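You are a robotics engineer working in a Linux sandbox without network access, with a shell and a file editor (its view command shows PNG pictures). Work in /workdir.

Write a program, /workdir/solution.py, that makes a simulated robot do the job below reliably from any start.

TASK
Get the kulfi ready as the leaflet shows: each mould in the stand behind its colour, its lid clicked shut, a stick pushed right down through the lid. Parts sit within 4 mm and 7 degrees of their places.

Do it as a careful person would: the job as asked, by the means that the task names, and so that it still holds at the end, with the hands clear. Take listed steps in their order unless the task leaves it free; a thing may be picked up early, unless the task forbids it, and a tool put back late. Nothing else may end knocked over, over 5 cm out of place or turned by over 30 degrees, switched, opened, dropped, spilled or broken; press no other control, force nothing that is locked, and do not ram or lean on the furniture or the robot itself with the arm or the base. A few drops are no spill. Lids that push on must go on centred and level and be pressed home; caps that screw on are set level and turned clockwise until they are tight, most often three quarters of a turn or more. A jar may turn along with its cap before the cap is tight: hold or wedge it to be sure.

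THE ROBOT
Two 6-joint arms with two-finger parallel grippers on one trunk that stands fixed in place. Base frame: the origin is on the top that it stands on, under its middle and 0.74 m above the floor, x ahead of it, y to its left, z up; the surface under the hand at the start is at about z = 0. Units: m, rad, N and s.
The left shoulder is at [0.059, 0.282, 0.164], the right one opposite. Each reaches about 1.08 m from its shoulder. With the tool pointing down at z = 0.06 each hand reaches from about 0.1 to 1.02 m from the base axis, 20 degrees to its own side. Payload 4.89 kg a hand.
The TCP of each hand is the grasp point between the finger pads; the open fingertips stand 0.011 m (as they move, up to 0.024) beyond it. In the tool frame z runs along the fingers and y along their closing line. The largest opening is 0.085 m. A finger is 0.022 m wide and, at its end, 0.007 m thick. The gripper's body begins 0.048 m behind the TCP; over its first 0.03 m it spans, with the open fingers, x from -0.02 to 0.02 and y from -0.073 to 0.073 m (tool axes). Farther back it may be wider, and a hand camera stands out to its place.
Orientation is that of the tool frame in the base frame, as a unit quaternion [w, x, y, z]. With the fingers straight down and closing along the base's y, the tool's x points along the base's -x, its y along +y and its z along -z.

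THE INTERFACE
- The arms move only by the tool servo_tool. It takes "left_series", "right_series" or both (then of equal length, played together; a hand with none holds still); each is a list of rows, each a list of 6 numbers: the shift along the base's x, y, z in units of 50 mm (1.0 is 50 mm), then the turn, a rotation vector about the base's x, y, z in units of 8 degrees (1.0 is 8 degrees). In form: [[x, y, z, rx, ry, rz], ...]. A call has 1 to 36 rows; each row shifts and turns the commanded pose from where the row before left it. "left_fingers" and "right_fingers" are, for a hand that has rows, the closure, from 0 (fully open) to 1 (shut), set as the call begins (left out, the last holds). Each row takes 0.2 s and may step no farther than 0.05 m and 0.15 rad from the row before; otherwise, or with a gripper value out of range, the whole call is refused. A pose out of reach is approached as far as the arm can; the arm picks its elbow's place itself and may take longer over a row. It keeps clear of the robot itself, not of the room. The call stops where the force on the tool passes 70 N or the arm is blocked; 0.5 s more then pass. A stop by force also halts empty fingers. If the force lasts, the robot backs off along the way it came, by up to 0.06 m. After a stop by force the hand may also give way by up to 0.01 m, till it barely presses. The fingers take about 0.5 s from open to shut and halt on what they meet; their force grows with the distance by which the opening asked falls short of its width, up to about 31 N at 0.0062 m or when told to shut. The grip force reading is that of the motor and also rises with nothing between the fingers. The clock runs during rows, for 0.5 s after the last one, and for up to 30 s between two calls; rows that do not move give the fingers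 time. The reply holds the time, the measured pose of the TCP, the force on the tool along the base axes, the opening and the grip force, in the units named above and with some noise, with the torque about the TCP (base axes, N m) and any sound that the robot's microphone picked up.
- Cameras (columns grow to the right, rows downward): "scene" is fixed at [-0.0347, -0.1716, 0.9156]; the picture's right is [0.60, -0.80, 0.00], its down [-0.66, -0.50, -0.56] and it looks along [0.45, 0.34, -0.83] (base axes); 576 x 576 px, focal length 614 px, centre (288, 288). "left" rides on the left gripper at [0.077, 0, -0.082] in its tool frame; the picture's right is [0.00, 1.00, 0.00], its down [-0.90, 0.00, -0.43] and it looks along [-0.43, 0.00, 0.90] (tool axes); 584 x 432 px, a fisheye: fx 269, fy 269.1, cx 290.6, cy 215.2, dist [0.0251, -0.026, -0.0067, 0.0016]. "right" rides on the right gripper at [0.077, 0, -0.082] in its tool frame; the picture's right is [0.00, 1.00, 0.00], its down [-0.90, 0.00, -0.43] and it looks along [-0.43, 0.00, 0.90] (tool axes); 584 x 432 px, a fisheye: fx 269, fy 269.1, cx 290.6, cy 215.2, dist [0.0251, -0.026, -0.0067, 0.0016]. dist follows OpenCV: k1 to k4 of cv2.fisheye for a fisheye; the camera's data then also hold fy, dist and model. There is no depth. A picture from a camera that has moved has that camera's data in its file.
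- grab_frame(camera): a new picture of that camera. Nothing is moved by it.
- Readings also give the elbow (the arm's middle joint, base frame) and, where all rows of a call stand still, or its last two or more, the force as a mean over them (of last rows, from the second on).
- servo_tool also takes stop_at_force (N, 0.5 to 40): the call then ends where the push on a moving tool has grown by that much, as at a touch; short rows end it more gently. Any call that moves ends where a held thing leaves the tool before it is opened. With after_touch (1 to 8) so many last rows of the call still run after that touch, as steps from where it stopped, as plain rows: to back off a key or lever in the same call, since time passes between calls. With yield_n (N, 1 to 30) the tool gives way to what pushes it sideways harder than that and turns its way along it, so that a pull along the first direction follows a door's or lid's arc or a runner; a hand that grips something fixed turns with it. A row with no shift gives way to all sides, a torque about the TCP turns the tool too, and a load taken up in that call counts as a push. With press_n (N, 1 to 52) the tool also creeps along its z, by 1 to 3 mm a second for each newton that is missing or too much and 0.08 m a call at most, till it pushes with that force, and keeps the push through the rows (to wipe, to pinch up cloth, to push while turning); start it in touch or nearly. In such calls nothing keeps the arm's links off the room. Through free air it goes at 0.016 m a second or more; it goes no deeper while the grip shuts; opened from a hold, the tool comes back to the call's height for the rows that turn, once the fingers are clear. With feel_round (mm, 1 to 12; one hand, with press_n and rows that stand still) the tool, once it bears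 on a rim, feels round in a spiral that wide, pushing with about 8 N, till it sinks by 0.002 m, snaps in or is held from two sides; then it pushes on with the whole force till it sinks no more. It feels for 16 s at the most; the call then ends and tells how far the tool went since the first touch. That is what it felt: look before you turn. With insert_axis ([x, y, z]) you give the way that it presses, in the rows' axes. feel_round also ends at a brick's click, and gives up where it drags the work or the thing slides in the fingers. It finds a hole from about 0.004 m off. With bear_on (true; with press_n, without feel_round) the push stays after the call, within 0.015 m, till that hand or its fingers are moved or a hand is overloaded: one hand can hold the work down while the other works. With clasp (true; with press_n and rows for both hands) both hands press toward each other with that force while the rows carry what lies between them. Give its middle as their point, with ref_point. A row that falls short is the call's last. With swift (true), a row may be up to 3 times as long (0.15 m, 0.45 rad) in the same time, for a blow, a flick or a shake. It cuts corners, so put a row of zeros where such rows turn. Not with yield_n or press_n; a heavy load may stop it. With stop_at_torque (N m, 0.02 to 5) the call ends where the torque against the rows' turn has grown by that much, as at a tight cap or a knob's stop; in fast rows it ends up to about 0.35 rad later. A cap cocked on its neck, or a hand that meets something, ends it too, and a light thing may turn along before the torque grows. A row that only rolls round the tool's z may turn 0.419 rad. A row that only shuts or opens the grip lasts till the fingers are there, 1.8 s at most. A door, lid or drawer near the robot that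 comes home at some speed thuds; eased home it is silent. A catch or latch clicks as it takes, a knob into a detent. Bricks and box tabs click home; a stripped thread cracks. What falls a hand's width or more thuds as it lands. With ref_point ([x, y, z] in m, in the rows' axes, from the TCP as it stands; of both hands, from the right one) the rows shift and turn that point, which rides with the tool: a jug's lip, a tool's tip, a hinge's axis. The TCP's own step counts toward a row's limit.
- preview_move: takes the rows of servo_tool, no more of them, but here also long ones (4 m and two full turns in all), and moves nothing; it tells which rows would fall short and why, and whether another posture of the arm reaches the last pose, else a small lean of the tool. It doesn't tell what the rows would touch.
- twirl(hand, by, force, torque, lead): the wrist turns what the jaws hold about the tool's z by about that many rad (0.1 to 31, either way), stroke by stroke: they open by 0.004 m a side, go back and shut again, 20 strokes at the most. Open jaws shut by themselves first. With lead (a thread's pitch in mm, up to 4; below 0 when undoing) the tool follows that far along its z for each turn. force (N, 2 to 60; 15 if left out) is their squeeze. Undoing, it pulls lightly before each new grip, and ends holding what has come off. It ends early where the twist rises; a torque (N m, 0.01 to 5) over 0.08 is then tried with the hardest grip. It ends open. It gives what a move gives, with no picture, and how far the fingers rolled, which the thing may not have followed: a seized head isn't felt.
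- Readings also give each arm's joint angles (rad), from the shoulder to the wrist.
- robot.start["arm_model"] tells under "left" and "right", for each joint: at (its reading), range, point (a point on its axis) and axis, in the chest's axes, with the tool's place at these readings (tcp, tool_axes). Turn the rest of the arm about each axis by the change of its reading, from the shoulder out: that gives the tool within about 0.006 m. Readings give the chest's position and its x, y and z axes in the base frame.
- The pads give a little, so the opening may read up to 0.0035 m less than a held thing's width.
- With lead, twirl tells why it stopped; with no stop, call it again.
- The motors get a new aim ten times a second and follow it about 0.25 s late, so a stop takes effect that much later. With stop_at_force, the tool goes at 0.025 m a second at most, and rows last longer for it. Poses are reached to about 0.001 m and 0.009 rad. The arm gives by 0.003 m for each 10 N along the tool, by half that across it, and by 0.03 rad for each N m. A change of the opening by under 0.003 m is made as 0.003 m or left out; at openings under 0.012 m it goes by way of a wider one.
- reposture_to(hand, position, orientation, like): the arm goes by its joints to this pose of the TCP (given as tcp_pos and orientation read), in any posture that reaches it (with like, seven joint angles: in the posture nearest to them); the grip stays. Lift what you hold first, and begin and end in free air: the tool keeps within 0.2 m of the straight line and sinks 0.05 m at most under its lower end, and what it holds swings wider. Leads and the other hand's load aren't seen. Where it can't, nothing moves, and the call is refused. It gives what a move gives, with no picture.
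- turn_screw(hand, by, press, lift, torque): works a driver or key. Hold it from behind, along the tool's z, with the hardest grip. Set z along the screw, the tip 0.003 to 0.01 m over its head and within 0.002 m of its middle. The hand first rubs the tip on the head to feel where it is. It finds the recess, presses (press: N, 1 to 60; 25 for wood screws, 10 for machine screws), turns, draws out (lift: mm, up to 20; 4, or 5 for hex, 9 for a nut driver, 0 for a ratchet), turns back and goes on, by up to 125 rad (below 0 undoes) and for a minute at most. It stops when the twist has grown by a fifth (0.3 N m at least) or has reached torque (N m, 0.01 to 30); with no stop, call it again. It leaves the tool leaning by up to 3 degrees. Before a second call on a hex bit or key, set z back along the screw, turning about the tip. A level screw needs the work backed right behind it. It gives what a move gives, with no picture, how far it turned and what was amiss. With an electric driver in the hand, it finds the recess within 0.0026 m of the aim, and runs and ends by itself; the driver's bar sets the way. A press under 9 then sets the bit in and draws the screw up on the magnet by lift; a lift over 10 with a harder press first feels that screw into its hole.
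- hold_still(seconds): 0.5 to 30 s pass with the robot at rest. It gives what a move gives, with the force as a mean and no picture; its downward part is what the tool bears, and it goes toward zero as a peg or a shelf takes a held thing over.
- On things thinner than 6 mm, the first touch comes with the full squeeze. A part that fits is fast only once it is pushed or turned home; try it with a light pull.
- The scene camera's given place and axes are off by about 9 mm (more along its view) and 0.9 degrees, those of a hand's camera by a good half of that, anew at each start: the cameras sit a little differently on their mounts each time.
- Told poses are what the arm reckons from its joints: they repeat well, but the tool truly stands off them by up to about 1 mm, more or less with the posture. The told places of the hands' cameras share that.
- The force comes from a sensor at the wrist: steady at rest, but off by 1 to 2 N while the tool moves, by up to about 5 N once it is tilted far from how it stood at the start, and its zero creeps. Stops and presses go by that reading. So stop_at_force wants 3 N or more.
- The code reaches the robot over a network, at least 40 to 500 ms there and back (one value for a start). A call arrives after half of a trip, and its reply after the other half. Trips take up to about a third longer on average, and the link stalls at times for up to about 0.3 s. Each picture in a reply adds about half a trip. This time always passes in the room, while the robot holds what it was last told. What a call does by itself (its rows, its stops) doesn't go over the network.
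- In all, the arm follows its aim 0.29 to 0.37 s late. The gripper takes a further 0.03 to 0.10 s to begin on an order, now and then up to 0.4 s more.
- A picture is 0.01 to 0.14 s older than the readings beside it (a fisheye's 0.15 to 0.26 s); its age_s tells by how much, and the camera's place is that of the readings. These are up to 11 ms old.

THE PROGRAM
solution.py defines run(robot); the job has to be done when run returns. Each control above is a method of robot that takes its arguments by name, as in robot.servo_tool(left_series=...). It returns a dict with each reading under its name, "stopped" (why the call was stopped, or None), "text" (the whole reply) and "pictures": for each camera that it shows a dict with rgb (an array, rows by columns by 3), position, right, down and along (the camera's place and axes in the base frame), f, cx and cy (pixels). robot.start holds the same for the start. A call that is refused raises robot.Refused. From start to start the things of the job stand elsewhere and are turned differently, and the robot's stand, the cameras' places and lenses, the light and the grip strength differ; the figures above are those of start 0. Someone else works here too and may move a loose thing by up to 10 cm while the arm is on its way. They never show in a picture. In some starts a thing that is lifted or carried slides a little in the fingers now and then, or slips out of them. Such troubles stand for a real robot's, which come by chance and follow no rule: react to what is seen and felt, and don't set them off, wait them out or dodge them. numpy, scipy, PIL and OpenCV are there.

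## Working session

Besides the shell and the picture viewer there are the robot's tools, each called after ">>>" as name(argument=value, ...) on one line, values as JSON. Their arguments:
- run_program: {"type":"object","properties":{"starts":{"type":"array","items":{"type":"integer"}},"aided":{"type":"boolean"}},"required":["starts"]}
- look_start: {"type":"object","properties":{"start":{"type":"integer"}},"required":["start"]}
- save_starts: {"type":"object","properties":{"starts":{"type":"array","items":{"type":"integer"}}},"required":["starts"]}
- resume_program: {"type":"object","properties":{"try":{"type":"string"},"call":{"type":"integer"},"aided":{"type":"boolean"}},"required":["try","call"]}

Start 0 reads:
clock: 0.0
left_tcp_pos: [0.5731, 0.2831, 0.3554]
left_orientation: [0.001, -0.001, 1.0, 0.001]
left_contact_force: [0.0, 0.0, 0.0]
left_wrist_torque: [0.0, 0.0, 0.0]
left_grip_width: 0.0852
left_grip_force: 0.1
left_joint angles: [0.007, 0.051, 0.0, 1.497, 1.55, 1.573, 0.009]
left_elbow: [0.0822, 0.413, 0.588]
right_tcp_pos: [0.535, -0.1683, 0.3395]
right_orientation: [0.0, 0.0, 1.0, 0.0]
right_contact_force: [0.0, 0.0, 0.0]
right_wrist_torque: [0.0, 0.0, 0.0]
right_grip_width: 0.0852
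right_grip_force: 0.1
right_joint angles: [0.236, 0.068, 0.0, 1.518, 1.587, 1.571, 0.236]
right_elbow: [0.0868, -0.4059, 0.5882]
chest position: [0.0001, 0.0001, 0.1641]
chest axes: [[1.0, 0.0, 0.0], [0.0, 1.0, 0.0], [0.0, 0.0, 1.0]]
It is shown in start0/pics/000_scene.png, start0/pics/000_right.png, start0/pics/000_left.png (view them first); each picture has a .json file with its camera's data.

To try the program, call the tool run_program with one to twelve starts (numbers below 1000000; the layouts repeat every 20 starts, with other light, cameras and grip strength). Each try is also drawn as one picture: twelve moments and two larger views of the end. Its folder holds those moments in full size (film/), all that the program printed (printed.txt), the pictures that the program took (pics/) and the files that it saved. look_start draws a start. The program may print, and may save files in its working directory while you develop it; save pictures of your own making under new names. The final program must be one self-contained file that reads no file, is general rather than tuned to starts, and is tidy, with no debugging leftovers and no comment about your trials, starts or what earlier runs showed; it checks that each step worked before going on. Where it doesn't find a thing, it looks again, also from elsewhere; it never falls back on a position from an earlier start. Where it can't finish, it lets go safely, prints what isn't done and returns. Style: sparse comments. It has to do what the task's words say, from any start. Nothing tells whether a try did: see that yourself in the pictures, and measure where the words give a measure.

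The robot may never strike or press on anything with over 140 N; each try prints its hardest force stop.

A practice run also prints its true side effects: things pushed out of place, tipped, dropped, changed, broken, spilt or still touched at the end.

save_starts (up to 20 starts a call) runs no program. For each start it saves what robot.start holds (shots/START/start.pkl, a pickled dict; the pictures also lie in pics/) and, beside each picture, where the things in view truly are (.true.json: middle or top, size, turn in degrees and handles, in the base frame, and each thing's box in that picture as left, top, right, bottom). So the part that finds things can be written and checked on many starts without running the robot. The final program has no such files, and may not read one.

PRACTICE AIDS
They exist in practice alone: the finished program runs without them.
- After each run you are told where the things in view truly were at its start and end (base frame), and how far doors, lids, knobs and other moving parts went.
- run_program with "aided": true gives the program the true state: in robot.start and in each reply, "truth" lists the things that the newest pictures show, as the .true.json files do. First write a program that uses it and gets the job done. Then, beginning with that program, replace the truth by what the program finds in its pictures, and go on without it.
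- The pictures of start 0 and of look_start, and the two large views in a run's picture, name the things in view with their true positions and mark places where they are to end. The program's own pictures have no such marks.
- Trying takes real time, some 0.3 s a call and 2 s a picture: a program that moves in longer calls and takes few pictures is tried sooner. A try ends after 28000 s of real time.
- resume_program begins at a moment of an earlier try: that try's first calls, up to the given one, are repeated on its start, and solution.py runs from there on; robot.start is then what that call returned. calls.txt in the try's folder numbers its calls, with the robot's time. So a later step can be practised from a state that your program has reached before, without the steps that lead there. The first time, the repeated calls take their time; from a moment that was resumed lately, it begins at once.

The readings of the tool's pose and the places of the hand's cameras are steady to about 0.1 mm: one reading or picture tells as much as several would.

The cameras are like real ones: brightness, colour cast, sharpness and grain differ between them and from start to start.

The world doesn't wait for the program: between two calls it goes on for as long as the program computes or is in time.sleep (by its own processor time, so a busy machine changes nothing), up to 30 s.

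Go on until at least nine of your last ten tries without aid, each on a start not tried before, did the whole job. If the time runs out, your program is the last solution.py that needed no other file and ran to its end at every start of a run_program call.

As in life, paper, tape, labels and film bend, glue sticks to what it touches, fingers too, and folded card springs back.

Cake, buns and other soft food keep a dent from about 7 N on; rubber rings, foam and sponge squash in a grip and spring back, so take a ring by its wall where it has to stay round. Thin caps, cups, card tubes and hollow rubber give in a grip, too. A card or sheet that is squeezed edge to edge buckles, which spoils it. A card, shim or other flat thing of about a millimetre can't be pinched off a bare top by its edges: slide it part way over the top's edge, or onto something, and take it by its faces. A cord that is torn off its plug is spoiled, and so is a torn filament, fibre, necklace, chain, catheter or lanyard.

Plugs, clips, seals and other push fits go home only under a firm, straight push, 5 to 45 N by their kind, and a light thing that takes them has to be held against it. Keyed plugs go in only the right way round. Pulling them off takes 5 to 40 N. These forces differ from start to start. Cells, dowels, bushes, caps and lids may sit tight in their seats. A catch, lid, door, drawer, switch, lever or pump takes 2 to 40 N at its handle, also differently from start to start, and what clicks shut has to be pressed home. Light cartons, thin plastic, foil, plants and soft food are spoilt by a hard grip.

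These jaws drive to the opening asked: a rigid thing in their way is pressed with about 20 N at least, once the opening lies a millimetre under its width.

```bash
cd /workdir; ls -laR . | head -50; cat start0/pics/*.json; nproc; free -g; python3 --version
```

```text
.:
total 16
drwxr-xr-x  4 agent agent 4096 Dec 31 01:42 .
drwxr-xr-x 22 root  root  4096 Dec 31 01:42 ..
drwxr-xr-x  2 agent agent 4096 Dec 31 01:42 pics
drwxr-xr-x  3 agent agent 4096 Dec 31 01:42 start0

./pics:
total 8
drwxr-xr-x 2 agent agent 4096 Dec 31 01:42 .
drwxr-xr-x 4 agent agent 4096 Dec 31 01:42 ..

./start0:
total 12
drwxr-xr-x 3 agent agent 4096 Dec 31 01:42 .
drwxr-xr-x 4 agent agent 4096 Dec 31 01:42 ..
drwxr-xr-x 2 agent agent 4096 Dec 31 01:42 pics

./start0/pics:
total 1272
drwxr-xr-x 2 agent agent   4096 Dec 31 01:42 .
drwxr-xr-x 3 agent agent   4096 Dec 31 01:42 ..
-rw-r--r-- 1 agent agent    269 Jan  1  1970 000_left.json
-rw-r--r-- 1 agent agent 396608 Jan  1  1970 000_left.png
-rw-r--r-- 1 agent agent    273 Jan  1  1970 000_right.json
-rw-r--r-- 1 agent agent 308754 Jan  1  1970 000_right.png
-rw-r--r-- 1 agent agent    199 Jan  1  1970 000_scene.json
-rw-r--r-- 1 agent agent 570061 Jan  1  1970 000_scene.png
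{"position": [0.4969, 0.2834, 0.4365], "right": [-0.0005, 1.0, 0.0011], "down": [0.9018, -0.0, 0.4322], "along": [0.4322, 0.0012, -0.9018], "f": 269.0, "cx": 290.6, "cy": 215.2, "fy": 269.1, "dist": [0.0251, -0.026, -0.0067, 0.0016], "model": "fisheye", "age_s": 0.236}{"position": [0.4582, -0.1684, 0.422], "right": [0.0007, 1.0, -0.0006], "down": [0.9026, -0.0003, 0.4305], "along": [0.4305, -0.0008, -0.9026], "f": 269.0, "cx": 290.6, "cy": 215.2, "fy": 269.1, "dist": [0.0251, -0.026, -0.0067, 0.0016], "model": "fisheye", "age_s": 0.248}{"position": [-0.0347, -0.1716, 0.9156], "right": [0.6012, -0.7991, 0.0], "down": [-0.6634, -0.499, -0.5576], "along": [0.4456, 0.3352, -0.8301], "f": 614.1, "cx": 288.0, "cy": 288.0, "age_s": 0.078}2
               total        used        free      shared  buff/cache   available
Mem:               3           0           3           0           0           3
Swap:              0           0           0
Python 3.13.15
```

View /workdir/start0/pics/000_scene.png

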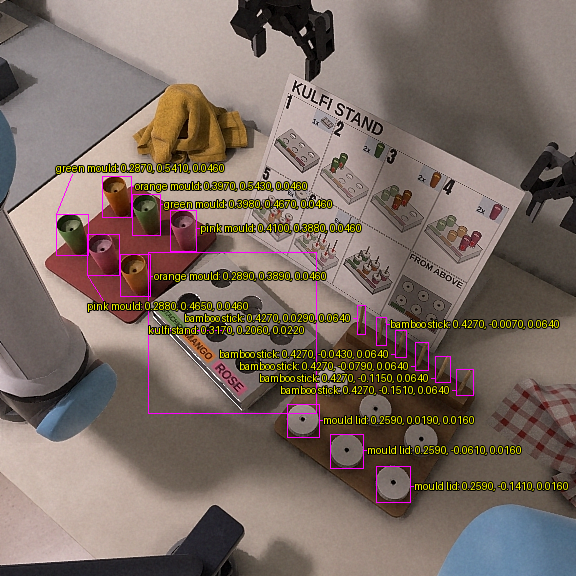

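View /workdir/start0/pics/000_right.png

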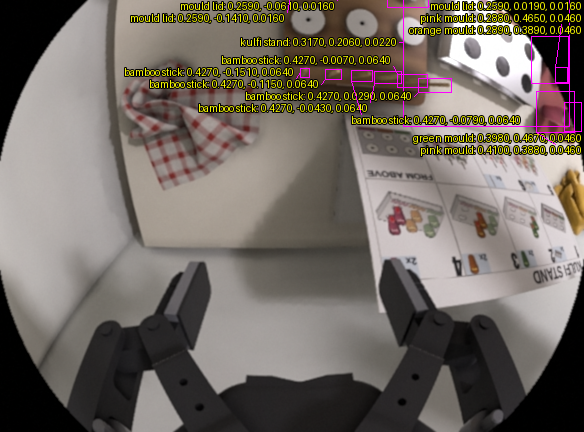

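View /workdir/start0/pics/000_left.png

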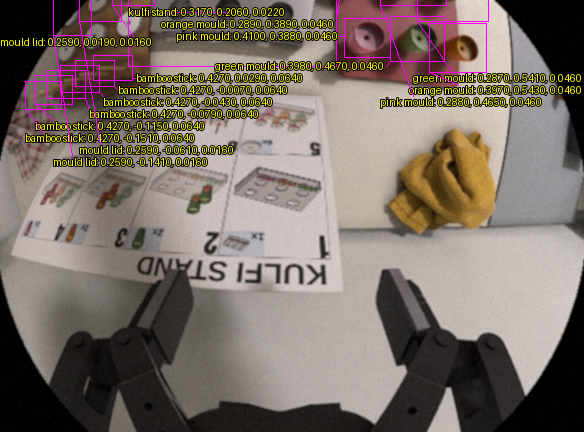

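>>> save_starts(starts=[0,1,2,3,4,5,6,7,8,9,10,11,12,13,14,15,16,17,18,19])

```text
shots/0: start.pkl, pics/000_scene.true.json, pics/000_right.true.json, pics/000_left.true.json
shots/1: start.pkl, pics/000_scene.true.json, pics/000_right.true.json, pics/000_left.true.json
shots/2: start.pkl, pics/000_scene.true.json, pics/000_right.true.json, pics/000_left.true.json
shots/3: start.pkl, pics/000_scene.true.json, pics/000_right.true.json, pics/000_left.true.json
shots/4: start.pkl, pics/000_scene.true.json, pics/000_right.true.json, pics/000_left.true.json
shots/5: start.pkl, pics/000_scene.true.json, pics/000_right.true.json, pics/000_left.true.json
shots/6: start.pkl, pics/000_scene.true.json, pics/000_right.true.json, pics/000_left.true.json
shots/7: start.pkl, pics/000_scene.true.json, pics/000_right.true.json, pics/000_left.true.json
shots/8: start.pkl, pics/000_scene.true.json, pics/000_right.true.json, pics/000_left.true.json
shots/9: start.pkl, pics/000_scene.true.json, pics/000_right.true.json, pics/000_left.true.json
shots/10: start.pkl, pics/000_scene.true.json, pics/000_right.true.json, pics/000_left.true.json
shots/11: start.pkl, pics/000_scene.true.json, pics/000_right.true.json, pics/000_left.true.json
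shots/12: start.pkl, pics/000_scene.true.json, pics/000_right.true.json, pics/000_left.true.json
shots/13: start.pkl, pics/000_scene.true.json, pics/000_right.true.json, pics/000_left.true.json
shots/14: start.pkl, pics/000_scene.true.json, pics/000_right.true.json, pics/000_left.true.json
shots/15: start.pkl, pics/000_scene.true.json, pics/000_right.true.json, pics/000_left.true.json
shots/16: start.pkl, pics/000_scene.true.json, pics/000_right.true.json, pics/000_left.true.json
shots/17: start.pkl, pics/000_scene.true.json, pics/000_right.true.json, pics/000_left.true.json
shots/18: start.pkl, pics/000_scene.true.json, pics/000_right.true.json, pics/000_left.true.json
shots/19: start.pkl, pics/000_scene.true.json, pics/000_right.true.json, pics/000_left.true.json
```

```bash
cd /workdir; ls shots/0 shots/0/pics; cat shots/0/pics/*scene*.true.json; python3 -c "
import pickle
d=pickle.load(open('shots/0/start.pkl','rb'))
for k,v in d.items():
    if k!='pictures': print(k,v)
print({k:list(v.keys()) for k,v in d['pictures'].items()})
"; pip list 2>/dev/null
```

```text
shots/0:
pics
start.pkl

shots/0/pics:
000_left.json
000_left.png
000_left.true.json
000_right.json
000_right.png
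000_right.true.json
000_scene.json
000_scene.png
000_scene.true.json
{"time_s": 0.0, "things": [{"name": "kulfi stand", "centre": [0.317, 0.206, 0.022], "size": [0.236, 0.16, 0.044], "yaw": -100.0, "tilt": 0, "foot_top_z": [0.0, 0.044], "box": [148, 252, 316, 413]}, {"name": "green mould", "centre": [0.398, 0.467, 0.046], "size": [0.042, 0.042, 0.074], "yaw": -89.0, "tilt": 0, "foot_top_z": [0.009, 0.083], "box": [132, 194, 160, 235]}, {"name": "bamboo stick", "centre": [0.427, 0.029, 0.064], "size": [0.005, 0.005, 0.11], "yaw": -90.0, "tilt": 0, "foot_top_z": [0.009, 0.119], "box": [357, 305, 365, 334]}, {"name": "green mould", "centre": [0.287, 0.541, 0.046], "size": [0.042, 0.042, 0.074], "yaw": -89.0, "tilt": 0, "foot_top_z": [0.009, 0.083], "box": [56, 214, 88, 255]}, {"name": "bamboo stick", "centre": [0.427, -0.007, 0.064], "size": [0.005, 0.005, 0.11], "yaw": -90.0, "tilt": 0, "foot_top_z": [0.009, 0.119], "box": [376, 317, 386, 345]}, {"name": "orange mould", "centre": [0.289, 0.389, 0.046], "size": [0.042, 0.042, 0.074], "yaw": -89.0, "tilt": 0, "foot_top_z": [0.009, 0.083], "box": [120, 254, 150, 296]}, {"name": "bamboo stick", "centre": [0.427, -0.043, 0.064], "size": [0.005, 0.005, 0.11], "yaw": -90.0, "tilt": 0, "foot_top_z": [0.009, 0.119], "box": [395, 330, 406, 357]}, {"name": "orange mould", "centre": [0.397, 0.543, 0.046], "size": [0.042, 0.042, 0.074], "yaw": -89.0, "tilt": 0, "foot_top_z": [0.009, 0.083], "box": [102, 176, 131, 217]}, {"name": "bamboo stick", "centre": [0.427, -0.079, 0.064], "size": [0.005, 0.005, 0.11], "yaw": -90.0, "tilt": 0, "foot_top_z": [0.009, 0.119], "box": [415, 342, 428, 370]}, {"name": "pink mould", "centre": [0.288, 0.465, 0.046], "size": [0.042, 0.042, 0.074], "yaw": -89.0, "tilt": 0, "foot_top_z": [0.009, 0.083], "box":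 [87, 234, 119, 275]}, {"name": "bamboo stick", "centre": [0.427, -0.115, 0.064], "size": [0.005, 0.005, 0.11], "yaw": -90.0, "tilt": 0, "foot_top_z": [0.009, 0.119], "box": [435, 356, 450, 382]}, {"name": "pink mould", "centre": [0.41, 0.388, 0.046], "size": [0.042, 0.042, 0.074], "yaw": 38.0, "tilt": 0, "foot_top_z": [0.009, 0.083], "box": [170, 210, 196, 251]}, {"name": "bamboo stick", "centre": [0.427, -0.151, 0.064], "size": [0.005, 0.005, 0.11], "yaw": -90.0, "tilt": 0, "foot_top_z": [0.009, 0.119], "box": [456, 369, 473, 395]}, {"name": "mould lid", "centre": [0.259, 0.019, 0.016], "size": [0.048, 0.048, 0.013], "yaw": 90.0, "tilt": 0, "foot_top_z": [0.009, 0.022], "box": [287, 404, 319, 437]}, {"name": "mould lid", "centre": [0.259, -0.061, 0.016], "size": [0.048, 0.048, 0.013], "yaw": 90.0, "tilt": 0, "foot_top_z": [0.009, 0.022], "box": [330, 434, 363, 468]}, {"name": "mould lid", "centre": [0.259, -0.141, 0.016], "size": [0.048, 0.048, 0.013], "yaw": 90.0, "tilt": 0, "foot_top_z": [0.009, 0.022], "box": [376, 466, 410, 502]}]}stopped None
text clock: 0.0
left_tcp_pos: [0.5731, 0.2831, 0.3554]
left_orientation: [0.001, -0.001, 1.0, 0.001]
left_contact_force: [0.0, 0.0, 0.0]
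left_wrist_torque: [0.0, 0.0, 0.0]
left_grip_width: 0.0852
left_grip_force: 0.1
left_joint angles: [0.007, 0.051, 0.0, 1.497, 1.55, 1.573, 0.009]
left_elbow: [0.0822, 0.413, 0.588]
right_tcp_pos: [0.535, -0.1683, 0.3395]
right_orientation: [0.0, 0.0, 1.0, 0.0]
right_contact_force: [0.0, 0.0, 0.0]
right_wrist_torque: [0.0, 0.0, 0.0]
right_grip_width: 0.0852
right_grip_force: 0.1
right_joint angles: [0.236, 0.068, 0.0, 1.518, 1.587, 1.571, 0.236]
right_elbow: [0.0868, -0.4059, 0.5882]
chest position: [0.0001, 0.0001, 0.1641]
chest axes: [[1.0, 0.0, 0.0], [0.0, 1.0, 0.0], [0.0, 0.0, 1.0]]
clock 0.0
left_tcp_pos [0.5731, 0.2831, 0.3554]
left_orientation [0.001, -0.001, 1.0, 0.001]
left_contact_force [0.0, 0.0, 0.0]
left_wrist_torque [0.0, 0.0, 0.0]
left_grip_width 0.0852
left_grip_force 0.1
left_joint angles [0.007, 0.051, 0.0, 1.497, 1.55, 1.573, 0.009]
left_elbow [0.0822, 0.413, 0.588]
right_tcp_pos [0.535, -0.1683, 0.3395]
right_orientation [0.0, 0.0, 1.0, 0.0]
right_contact_force [0.0, 0.0, 0.0]
right_wrist_torque [0.0, 0.0, 0.0]
right_grip_width 0.0852
right_grip_force 0.1
right_joint angles [0.236, 0.068, 0.0, 1.518, 1.587, 1.571, 0.236]
right_elbow [0.0868, -0.4059, 0.5882]
chest position [0.0001, 0.0001, 0.1641]
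chest axes [[1.0, 0.0, 0.0], [0.0, 1.0, 0.0], [0.0, 0.0, 1.0]]
arm_model {'left': {'at': [0.00663, 0.05131, 0.0, 1.49714, 1.55003, 1.57237, 0.00803], 'range': [[-2.96706, 2.96706], [-1.65806, 1.95477], [0.0, 0.0], [0.03491, 2.86234], [-1.15192, 4.76475], [-2.96706, 2.96706], [-3.05433, 3.05433]], 'point': [[0.06, 0.42, 0.0], [0.0591, 0.282, 0.0], [0.0591, 0.282, 0.0], [0.0817, 0.4129, 0.4245], [0.4736, 0.4102, 0.4332], [0.4728, 0.2833, 0.4332], [0.5729, 0.2827, 0.3334]], 'axis': [[0.0, 0.0, -1.0], [0.0067, 1.0, 0.0], [0.0, 0.0, 0.0], [0.0067, 1.0, 0.0], [-0.0067, -1.0, 0.0], [1.0, -0.0067, 0.0015], [-0.0015, -0.0015, 1.0]], 'slides': [False, False, False, False, False, False, False], 'tcp': [0.5732, 0.283, 0.1913], 'tool_axes': [[-1.0, -0.0014, -0.0015], [-0.0014, 1.0, 0.0015], [0.0015, 0.0015, -1.0]]}, 'right': {'at': [0.23527, 0.06824, 0.0, 1.51879, 1.58668, 1.5708, 0.23527], 'range': [[-2.96706, 2.96706], [-1.65806, 1.95477], [0.0, 0.0], [0.03491, 2.86234], [-1.15192, 4.76475], [-2.96706, 2.96706], [-3.05433, 3.05433]], 'point': [[0.06, -0.42, 0.0], [0.0278, -0.2858, 0.0], [0.0278, -0.2858, 0.0], [0.0865, -0.4064, 0.424], [0.4677, -0.3151, 0.4177], [0.4381, -0.1916, 0.4177], [0.5353, -0.1683, 0.3177]], 'axis': [[0.0, 0.0, 1.0], [-0.2331, 0.9725, 0.0], [0.0, 0.0, 0.0], [-0.2331, 0.9725, 0.0], [0.2331, -0.9725, 0.0], [-0.9725, -0.2331, 0.0002], [-0.0002, -0.0001, -1.0]], 'slides': [False, False, False, False, False, False, False], 'tcp': [0.5353, -0.1683, 0.1757], 'tool_axes': [[-1.0, 0.0001, 0.0002], [0.0001, 1.0, -0.0001], [-0.0002, -0.0001, -1.0]]}}
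{'scene': ['position', 'right', 'down', 'along', 'f', 'cx', 'cy', 'age_s', 'rgb'], 'right': ['position', 'right', 'down', 'along', 'f', 'cx', 'cy', 'fy', 'dist', 'model', 'age_s', 'rgb'], 'left': ['position', 'right', 'down', 'along', 'f', 'cx', 'cy', 'fy', 'dist', 'model', 'age_s', 'rgb']}
```

```bash
cd /workdir; mkdir -p dev; cat > dev/mont.py <<'E'
import cv2,numpy as np,sys
def mont(ims,nc):
    h=max(i.shape[0] for i in ims);w=max(i.shape[1] for i in ims)
    nr=(len(ims)+nc-1)//nc
    o=np.zeros((h*nr,w*nc,3),np.uint8)
    for k,i in enumerate(ims):
        o[k//nc*h:k//nc*h+i.shape[0],k%nc*w:k%nc*w+i.shape[1]]=i
    return o
if __name__=='__main__':
    cv2.imwrite(sys.argv[1],mont([cv2.imread(f) for f in sys.argv[3:]],int(sys.argv[2])))
E
python3 dev/mont.py dev/m1.png 3 shots/{1,2,3,4,5,6,7,8,9}/pics/000_scene.png; python3 dev/mont.py dev/m2.png 3 shots/{10,11,12,13,14,15,16,17,18}/pics/000_scene.png
python3 -c "
import cv2
i=cv2.imread('shots/0/pics/000_scene.png');cv2.imwrite('dev/a.png',cv2.resize(i[60:530,30:550],None,fx=3,fy=3,interpolation=cv2.INTER_CUBIC))
"
python3 - <<'E'
import json,glob
for s in range(20):
    T={}
    for c in ['scene','left','right']:
        for t in json.load(open(f'shots/{s}/pics/000_{c}.true.json'))['things']:
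            T[(t['name'],tuple(t['centre']))]=t
    print(s,json.load(open(f'shots/{s}/pics/000_scene.json'))['position'])
    for n in sorted(set(k[0] for k in T)):
        L=[T[k] for k in T if k[0]==n]
        print('   ',n,L[0]['size'],L[0]['foot_top_z'],L[0]['yaw'],[tuple(t['centre'][:2]) for t in L])
E
```

```text
0 [-0.0347, -0.1716, 0.9156]
    bamboo stick [0.005, 0.005, 0.11] [0.009, 0.119] -90.0 [(0.427, 0.029), (0.427, -0.007), (0.427, -0.043), (0.427, -0.079), (0.427, -0.115), (0.427, -0.151)]
    green mould [0.042, 0.042, 0.074] [0.009, 0.083] -89.0 [(0.398, 0.467), (0.287, 0.541)]
    kulfi stand [0.236, 0.16, 0.044] [0.0, 0.044] -100.0 [(0.317, 0.206)]
    mould lid [0.048, 0.048, 0.013] [0.009, 0.022] 90.0 [(0.259, 0.019), (0.259, -0.061), (0.259, -0.141)]
    orange mould [0.042, 0.042, 0.074] [0.009, 0.083] -89.0 [(0.289, 0.389), (0.397, 0.543)]
    pink mould [0.042, 0.042, 0.074] [0.009, 0.083] -89.0 [(0.288, 0.465), (0.41, 0.388)]
1 [-0.0914, 0.0302, 0.8383]
    bamboo stick [0.005, 0.005, 0.11] [0.009, 0.119] -90.0 [(0.427, 0.029), (0.427, -0.007), (0.427, -0.043), (0.427, -0.079), (0.427, -0.115), (0.427, -0.151)]
    green mould [0.042, 0.042, 0.074] [0.009, 0.083] -81.0 [(0.399, 0.485), (0.279, 0.544)]
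    kulfi stand [0.236, 0.16, 0.044] [0.0, 0.044] -92.0 [(0.344, 0.206)]
    mould lid [0.048, 0.048, 0.013] [0.009, 0.022] 90.0 [(0.259, 0.019), (0.259, -0.061), (0.259, -0.141)]
    orange mould [0.042, 0.042, 0.074] [0.009, 0.083] -81.0 [(0.301, 0.393), (0.388, 0.56)]
    pink mould [0.042, 0.042, 0.074] [0.009, 0.083] -81.0 [(0.29, 0.468), (0.41, 0.41)]
2 [0.0839, -0.2478, 0.8951]
    bamboo stick [0.005, 0.005, 0.11] [0.009, 0.119] -90.0 [(0.427, 0.029), (0.427, -0.007), (0.427, -0.043), (0.427, -0.079), (0.427, -0.115), (0.427, -0.151)]
    green mould [0.042, 0.042, 0.074] [0.009, 0.083] -88.0 [(0.403, 0.467), (0.291, 0.54)]
    kulfi stand [0.236, 0.16, 0.044] [0.0, 0.044] -91.0 [(0.347, 0.198)]
    mould lid [0.048, 0.048, 0.013] [0.009, 0.022] 90.0 [(0.259, 0.019), (0.259, -0.061), (0.259, -0.141)]
    orange mould [0.042, 0.042, 0.074] [0.009, 0.083] -88.0 [(0.296, 0.388), (0.401, 0.543)]
    pink mould [0.042, 0.042, 0.074] [0.009, 0.083] -88.0 [(0.293, 0.464), (0.406, 0.391)]
3 [-0.0962, 0.0243, 0.8322]
    bamboo stick [0.005, 0.005, 0.11] [0.009, 0.119] -90.0 [(0.327, -0.021), (0.327, -0.057), (0.327, -0.093), (0.327, -0.129), (0.327, -0.165), (0.327, -0.201)]
    green mould [0.042, 0.042, 0.074] [0.009, 0.083] -89.0 [(0.312, 0.435), (0.201, 0.51)]
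    kulfi stand [0.236, 0.16, 0.044] [0.0, 0.044] -93.0 [(0.223, 0.162)]
    mould lid [0.048, 0.048, 0.013] [0.009, 0.022] 90.0 [(0.159, -0.031), (0.159, -0.111), (0.159, -0.191)]
    orange mould [0.042, 0.042, 0.074] [0.009, 0.083] -89.0 [(0.203, 0.358), (0.311, 0.511)]
    pink mould [0.042, 0.042, 0.074] [0.009, 0.083] -89.0 [(0.202, 0.434), (0.313, 0.359)]
4 [0.0491, -0.2745, 0.8897]
    bamboo stick [0.005, 0.005, 0.11] [0.009, 0.119] -90.0 [(0.427, 0.029), (0.427, -0.007), (0.427, -0.043), (0.427, -0.079), (0.427, -0.115), (0.427, -0.151)]
    green mould [0.042, 0.042, 0.074] [0.009, 0.083] -87.0 [(0.396, 0.484), (0.281, 0.553)]
    kulfi stand [0.236, 0.16, 0.044] [0.0, 0.044] -81.0 [(0.347, 0.2)]
    mould lid [0.048, 0.048, 0.013] [0.009, 0.022] 90.0 [(0.259, 0.019), (0.259, -0.061), (0.259, -0.141)]
    orange mould [0.042, 0.042, 0.074] [0.009, 0.083] -87.0 [(0.291, 0.402), (0.391, 0.56)]
    pink mould [0.042, 0.042, 0.074] [0.009, 0.083] -87.0 [(0.286, 0.477), (0.4, 0.408)]
5 [-0.1106, 0.7675, 0.7137]
    bamboo stick [0.005, 0.005, 0.11] [0.009, 0.119] -90.0 [(0.377, -0.021), (0.377, -0.057), (0.377, -0.093), (0.377, -0.129), (0.377, -0.165), (0.377, -0.201)]
    green mould [0.042, 0.042, 0.074] [0.009, 0.083] -90.0 [(0.343, 0.422), (0.233, 0.498)]
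    kulfi stand [0.236, 0.16, 0.044] [0.0, 0.044] -89.0 [(0.269, 0.163)]
    mould lid [0.048, 0.048, 0.013] [0.009, 0.022] 90.0 [(0.209, -0.031), (0.209, -0.111), (0.209, -0.191)]
    orange mould [0.042, 0.042, 0.074] [0.009, 0.083] -90.0 [(0.233, 0.346), (0.343, 0.498)]
    pink mould [0.042, 0.042, 0.074] [0.009, 0.083] -90.0 [(0.233, 0.422), (0.338, 0.333)]
6 [-0.0443, 0.8039, 0.8002]
    bamboo stick [0.005, 0.005, 0.11] [0.009, 0.119] -85.0 [(0.365, 0.042), (0.369, 0.006), (0.372, -0.03), (0.375, -0.066), (0.378, -0.102), (0.381, -0.138)]
    green mould [0.042, 0.042, 0.074] [0.009, 0.083] -91.0 [(0.36, 0.473), (0.252, 0.551)]
    kulfi stand [0.236, 0.16, 0.044] [0.0, 0.044] -95.0 [(0.273, 0.211)]
    mould lid [0.048, 0.048, 0.013] [0.009, 0.022] 95.0 [(0.199, 0.017), (0.206, -0.063), (0.213, -0.143)]
    orange mould [0.042, 0.042, 0.074] [0.009, 0.083] -91.0 [(0.248, 0.399), (0.362, 0.549)]
    pink mould [0.042, 0.042, 0.074] [0.009, 0.083] -91.0 [(0.25, 0.475), (0.358, 0.397)]
7 [0.0496, -0.1565, 1.1268]
    bamboo stick [0.005, 0.005, 0.11] [0.009, 0.119] -90.0 [(0.427, -0.071), (0.427, -0.107), (0.427, -0.143), (0.427, -0.179), (0.427, -0.215), (0.427, -0.251)]
    green mould [0.042, 0.042, 0.074] [0.009, 0.083] -85.0 [(0.395, 0.37), (0.278, 0.435)]
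    kulfi stand [0.236, 0.16, 0.044] [0.0, 0.044] 5.0 [(0.358, 0.094)]
    mould lid [0.048, 0.048, 0.013] [0.009, 0.022] 90.0 [(0.259, -0.081), (0.259, -0.161), (0.259, -0.241)]
    orange mould [0.042, 0.042, 0.074] [0.009, 0.083] -85.0 [(0.293, 0.284), (0.385, 0.458)]
    pink mould [0.042, 0.042, 0.074] [0.009, 0.083] -85.0 [(0.285, 0.36), (0.402, 0.294)]
8 [-0.1383, 0.788, 0.661]
    bamboo stick [0.005, 0.005, 0.11] [0.009, 0.119] -90.0 [(0.377, -0.021), (0.377, -0.057), (0.377, -0.093), (0.377, -0.129), (0.377, -0.165), (0.377, -0.201)]
    green mould [0.042, 0.042, 0.074] [0.009, 0.083] -83.0 [(0.341, 0.446), (0.223, 0.509)]
    kulfi stand [0.236, 0.16, 0.044] [0.0, 0.044] 165.0 [(0.297, 0.175)]
    mould lid [0.048, 0.048, 0.013] [0.009, 0.022] 90.0 [(0.209, -0.031), (0.209, -0.111), (0.209, -0.191)]
    orange mould [0.042, 0.042, 0.074] [0.009, 0.083] 171.0 [(0.244, 0.345), (0.347, 0.523)]
    pink mould [0.042, 0.042, 0.074] [0.009, 0.083] -83.0 [(0.232, 0.433), (0.356, 0.358)]
9 [-0.0917, 0.7905, 0.6567]
    bamboo stick [0.005, 0.005, 0.11] [0.009, 0.119] -90.0 [(0.427, 0.029), (0.427, -0.007), (0.427, -0.043), (0.427, -0.079), (0.427, -0.115), (0.427, -0.151)]
    green mould [0.042, 0.042, 0.074] [0.009, 0.083] -89.0 [(0.401, 0.461), (0.303, 0.545)]
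    kulfi stand [0.236, 0.16, 0.044] [0.0, 0.044] -86.0 [(0.334, 0.193)]
    mould lid [0.048, 0.048, 0.013] [0.009, 0.022] 90.0 [(0.259, 0.019), (0.259, -0.061), (0.259, -0.141)]
    orange mould [0.042, 0.042, 0.074] [0.009, 0.083] 129.0 [(0.299, 0.401), (0.4, 0.537)]
    pink mould [0.042, 0.042, 0.074] [0.009, 0.083] -178.0 [(0.295, 0.478), (0.402, 0.385)]
10 [0.0471, -0.2639, 0.8836]
    bamboo stick [0.005, 0.005, 0.11] [0.009, 0.119] -90.0 [(0.427, 0.029), (0.427, -0.007), (0.427, -0.043), (0.427, -0.079), (0.427, -0.115), (0.427, -0.151)]
    green mould [0.042, 0.042, 0.074] [0.009, 0.083] -94.0 [(0.388, 0.463), (0.284, 0.548)]
    kulfi stand [0.236, 0.16, 0.044] [0.0, 0.044] -82.0 [(0.323, 0.199)]
    mould lid [0.048, 0.048, 0.013] [0.009, 0.022] 90.0 [(0.259, 0.019), (0.259, -0.061), (0.259, -0.141)]
    orange mould [0.042, 0.042, 0.074] [0.009, 0.083] -94.0 [(0.272, 0.396), (0.394, 0.539)]
    pink mould [0.042, 0.042, 0.074] [0.009, 0.083] -94.0 [(0.278, 0.472), (0.382, 0.388)]
11 [0.0582, 0.8357, 0.7709]
    bamboo stick [0.005, 0.005, 0.11] [0.009, 0.119] -90.0 [(0.427, 0.029), (0.427, -0.007), (0.427, -0.043), (0.427, -0.079), (0.427, -0.115), (0.427, -0.151)]
    green mould [0.042, 0.042, 0.074] [0.009, 0.083] -90.0 [(0.397, 0.467), (0.287, 0.543)]
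    kulfi stand [0.236, 0.16, 0.044] [0.0, 0.044] -99.0 [(0.335, 0.209)]
    mould lid [0.048, 0.048, 0.013] [0.009, 0.022] 90.0 [(0.259, 0.019), (0.259, -0.061), (0.259, -0.141)]
    orange mould [0.042, 0.042, 0.074] [0.009, 0.083] -90.0 [(0.287, 0.391), (0.396, 0.557)]
    pink mould [0.042, 0.042, 0.074] [0.009, 0.083] -90.0 [(0.287, 0.467), (0.388, 0.396)]
12 [0.0467, 0.175, 1.0577]
    bamboo stick [0.005, 0.005, 0.11] [0.009, 0.119] -90.0 [(0.377, 0.029), (0.377, -0.007), (0.377, -0.043), (0.377, -0.079), (0.377, -0.115), (0.377, -0.151)]
    green mould [0.042, 0.042, 0.074] [0.009, 0.083] -83.0 [(0.346, 0.468), (0.228, 0.53)]
    kulfi stand [0.236, 0.16, 0.044] [0.0, 0.044] -92.0 [(0.257, 0.201)]
    mould lid [0.048, 0.048, 0.013] [0.009, 0.022] 90.0 [(0.209, 0.019), (0.209, -0.061), (0.209, -0.141)]
    orange mould [0.042, 0.042, 0.074] [0.009, 0.083] -83.0 [(0.246, 0.379), (0.337, 0.543)]
    pink mould [0.042, 0.042, 0.074] [0.009, 0.083] -83.0 [(0.237, 0.455), (0.355, 0.392)]
13 [-0.0688, 0.7057, 0.6095]
    bamboo stick [0.005, 0.005, 0.11] [0.009, 0.119] -90.0 [(0.427, -0.121), (0.427, -0.157), (0.427, -0.193), (0.427, -0.229), (0.427, -0.265), (0.427, -0.301)]
    green mould [0.042, 0.042, 0.074] [0.009, 0.083] -91.0 [(0.401, 0.325), (0.293, 0.403)]
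    kulfi stand [0.236, 0.16, 0.044] [0.0, 0.044] -96.0 [(0.333, 0.06)]
    mould lid [0.048, 0.048, 0.013] [0.009, 0.022] 90.0 [(0.259, -0.131), (0.259, -0.211), (0.259, -0.291)]
    orange mould [0.042, 0.042, 0.074] [0.009, 0.083] -91.0 [(0.29, 0.251), (0.403, 0.401)]
    pink mould [0.042, 0.042, 0.074] [0.009, 0.083] -105.0 [(0.298, 0.317), (0.4, 0.249)]
14 [-0.0755, -0.2096, 0.9476]
    bamboo stick [0.005, 0.005, 0.11] [0.009, 0.119] -90.0 [(0.427, 0.029), (0.427, -0.007), (0.427, -0.043), (0.427, -0.079), (0.427, -0.115), (0.427, -0.151)]
    green mould [0.042, 0.042, 0.074] [0.009, 0.083] -95.0 [(0.398, 0.456), (0.295, 0.54)]
    kulfi stand [0.236, 0.16, 0.044] [0.0, 0.044] -95.0 [(0.337, 0.196)]
    mould lid [0.048, 0.048, 0.013] [0.009, 0.022] 90.0 [(0.259, 0.019), (0.259, -0.061), (0.259, -0.141)]
    orange mould [0.042, 0.042, 0.074] [0.009, 0.083] -95.0 [(0.283, 0.389), (0.404, 0.532)]
    pink mould [0.042, 0.042, 0.074] [0.009, 0.083] -95.0 [(0.289, 0.465), (0.381, 0.375)]
15 [-0.0899, 0.8277, 0.6268]
    bamboo stick [0.005, 0.005, 0.11] [0.009, 0.119] -90.0 [(0.427, -0.021), (0.427, -0.057), (0.427, -0.093), (0.427, -0.129), (0.427, -0.165), (0.427, -0.201)]
    green mould [0.042, 0.042, 0.074] [0.009, 0.083] -90.0 [(0.397, 0.417), (0.268, 0.509)]
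    kulfi stand [0.236, 0.16, 0.044] [0.0, 0.044] -90.0 [(0.34, 0.165)]
    mould lid [0.048, 0.048, 0.013] [0.009, 0.022] 90.0 [(0.259, -0.031), (0.259, -0.111), (0.259, -0.191)]
    orange mould [0.042, 0.042, 0.074] [0.009, 0.083] -90.0 [(0.287, 0.341), (0.39, 0.505)]
    pink mould [0.042, 0.042, 0.074] [0.009, 0.083] -90.0 [(0.287, 0.417), (0.397, 0.341)]
16 [-0.027, 0.8706, 0.6316]
    bamboo stick [0.005, 0.005, 0.11] [0.009, 0.119] -90.0 [(0.427, 0.029), (0.427, -0.007), (0.427, -0.043), (0.427, -0.079), (0.427, -0.115), (0.427, -0.151)]
    green mould [0.042, 0.042, 0.074] [0.009, 0.083] -92.0 [(0.406, 0.444), (0.299, 0.525)]
    kulfi stand [0.236, 0.16, 0.044] [0.0, 0.044] -91.0 [(0.335, 0.192)]
    mould lid [0.048, 0.048, 0.013] [0.009, 0.022] 90.0 [(0.259, 0.019), (0.259, -0.061), (0.259, -0.141)]
    orange mould [0.042, 0.042, 0.074] [0.009, 0.083] -92.0 [(0.293, 0.373), (0.409, 0.52)]
    pink mould [0.042, 0.042, 0.074] [0.009, 0.083] -92.0 [(0.296, 0.449), (0.403, 0.369)]
17 [0.0643, -0.0449, 1.0749]
    bamboo stick [0.005, 0.005, 0.11] [0.009, 0.119] -90.0 [(0.427, -0.071), (0.427, -0.107), (0.427, -0.143), (0.427, -0.179), (0.427, -0.215), (0.427, -0.251)]
    green mould [0.042, 0.042, 0.074] [0.009, 0.083] -92.0 [(0.393, 0.363), (0.286, 0.443)]
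    kulfi stand [0.236, 0.16, 0.044] [0.0, 0.044] -97.0 [(0.344, 0.105)]
    mould lid [0.048, 0.048, 0.013] [0.009, 0.022] 90.0 [(0.259, -0.081), (0.259, -0.161), (0.259, -0.241)]
    orange mould [0.042, 0.042, 0.074] [0.009, 0.083] -92.0 [(0.28, 0.291), (0.396, 0.439)]
    pink mould [0.042, 0.042, 0.074] [0.009, 0.083] -92.0 [(0.283, 0.367), (0.39, 0.287)]
18 [0.1324, 0.9651, 0.6164]
    bamboo stick [0.005, 0.005, 0.11] [0.009, 0.119] -90.0 [(0.427, 0.029), (0.427, -0.007), (0.427, -0.043), (0.427, -0.079), (0.427, -0.115), (0.427, -0.151)]
    green mould [0.042, 0.042, 0.074] [0.009, 0.083] -84.0 [(0.394, 0.486), (0.276, 0.549)]
    kulfi stand [0.236, 0.16, 0.044] [0.0, 0.044] -86.0 [(0.332, 0.201)]
    mould lid [0.048, 0.048, 0.013] [0.009, 0.022] 90.0 [(0.259, 0.019), (0.259, -0.061), (0.259, -0.141)]
    orange mould [0.042, 0.042, 0.074] [0.009, 0.083] -84.0 [(0.293, 0.398), (0.385, 0.561)]
    pink mould [0.042, 0.042, 0.074] [0.009, 0.083] -84.0 [(0.284, 0.473), (0.416, 0.402)]
19 [0.0239, 0.8548, 0.7034]
    bamboo stick [0.005, 0.005, 0.11] [0.009, 0.119] -90.0 [(0.377, -0.021), (0.377, -0.057), (0.377, -0.093), (0.377, -0.129), (0.377, -0.165), (0.377, -0.201)]
    green mould [0.042, 0.042, 0.074] [0.009, 0.083] -88.0 [(0.357, 0.432), (0.245, 0.504)]
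    kulfi stand [0.236, 0.16, 0.044] [0.0, 0.044] -90.0 [(0.276, 0.165)]
    mould lid [0.048, 0.048, 0.013] [0.009, 0.022] 90.0 [(0.209, -0.031), (0.209, -0.111), (0.209, -0.191)]
    orange mould [0.042, 0.042, 0.074] [0.009, 0.083] -88.0 [(0.25, 0.352), (0.355, 0.508)]
    pink mould [0.042, 0.042, 0.074] [0.009, 0.083] -88.0 [(0.247, 0.428), (0.36, 0.356)]
```

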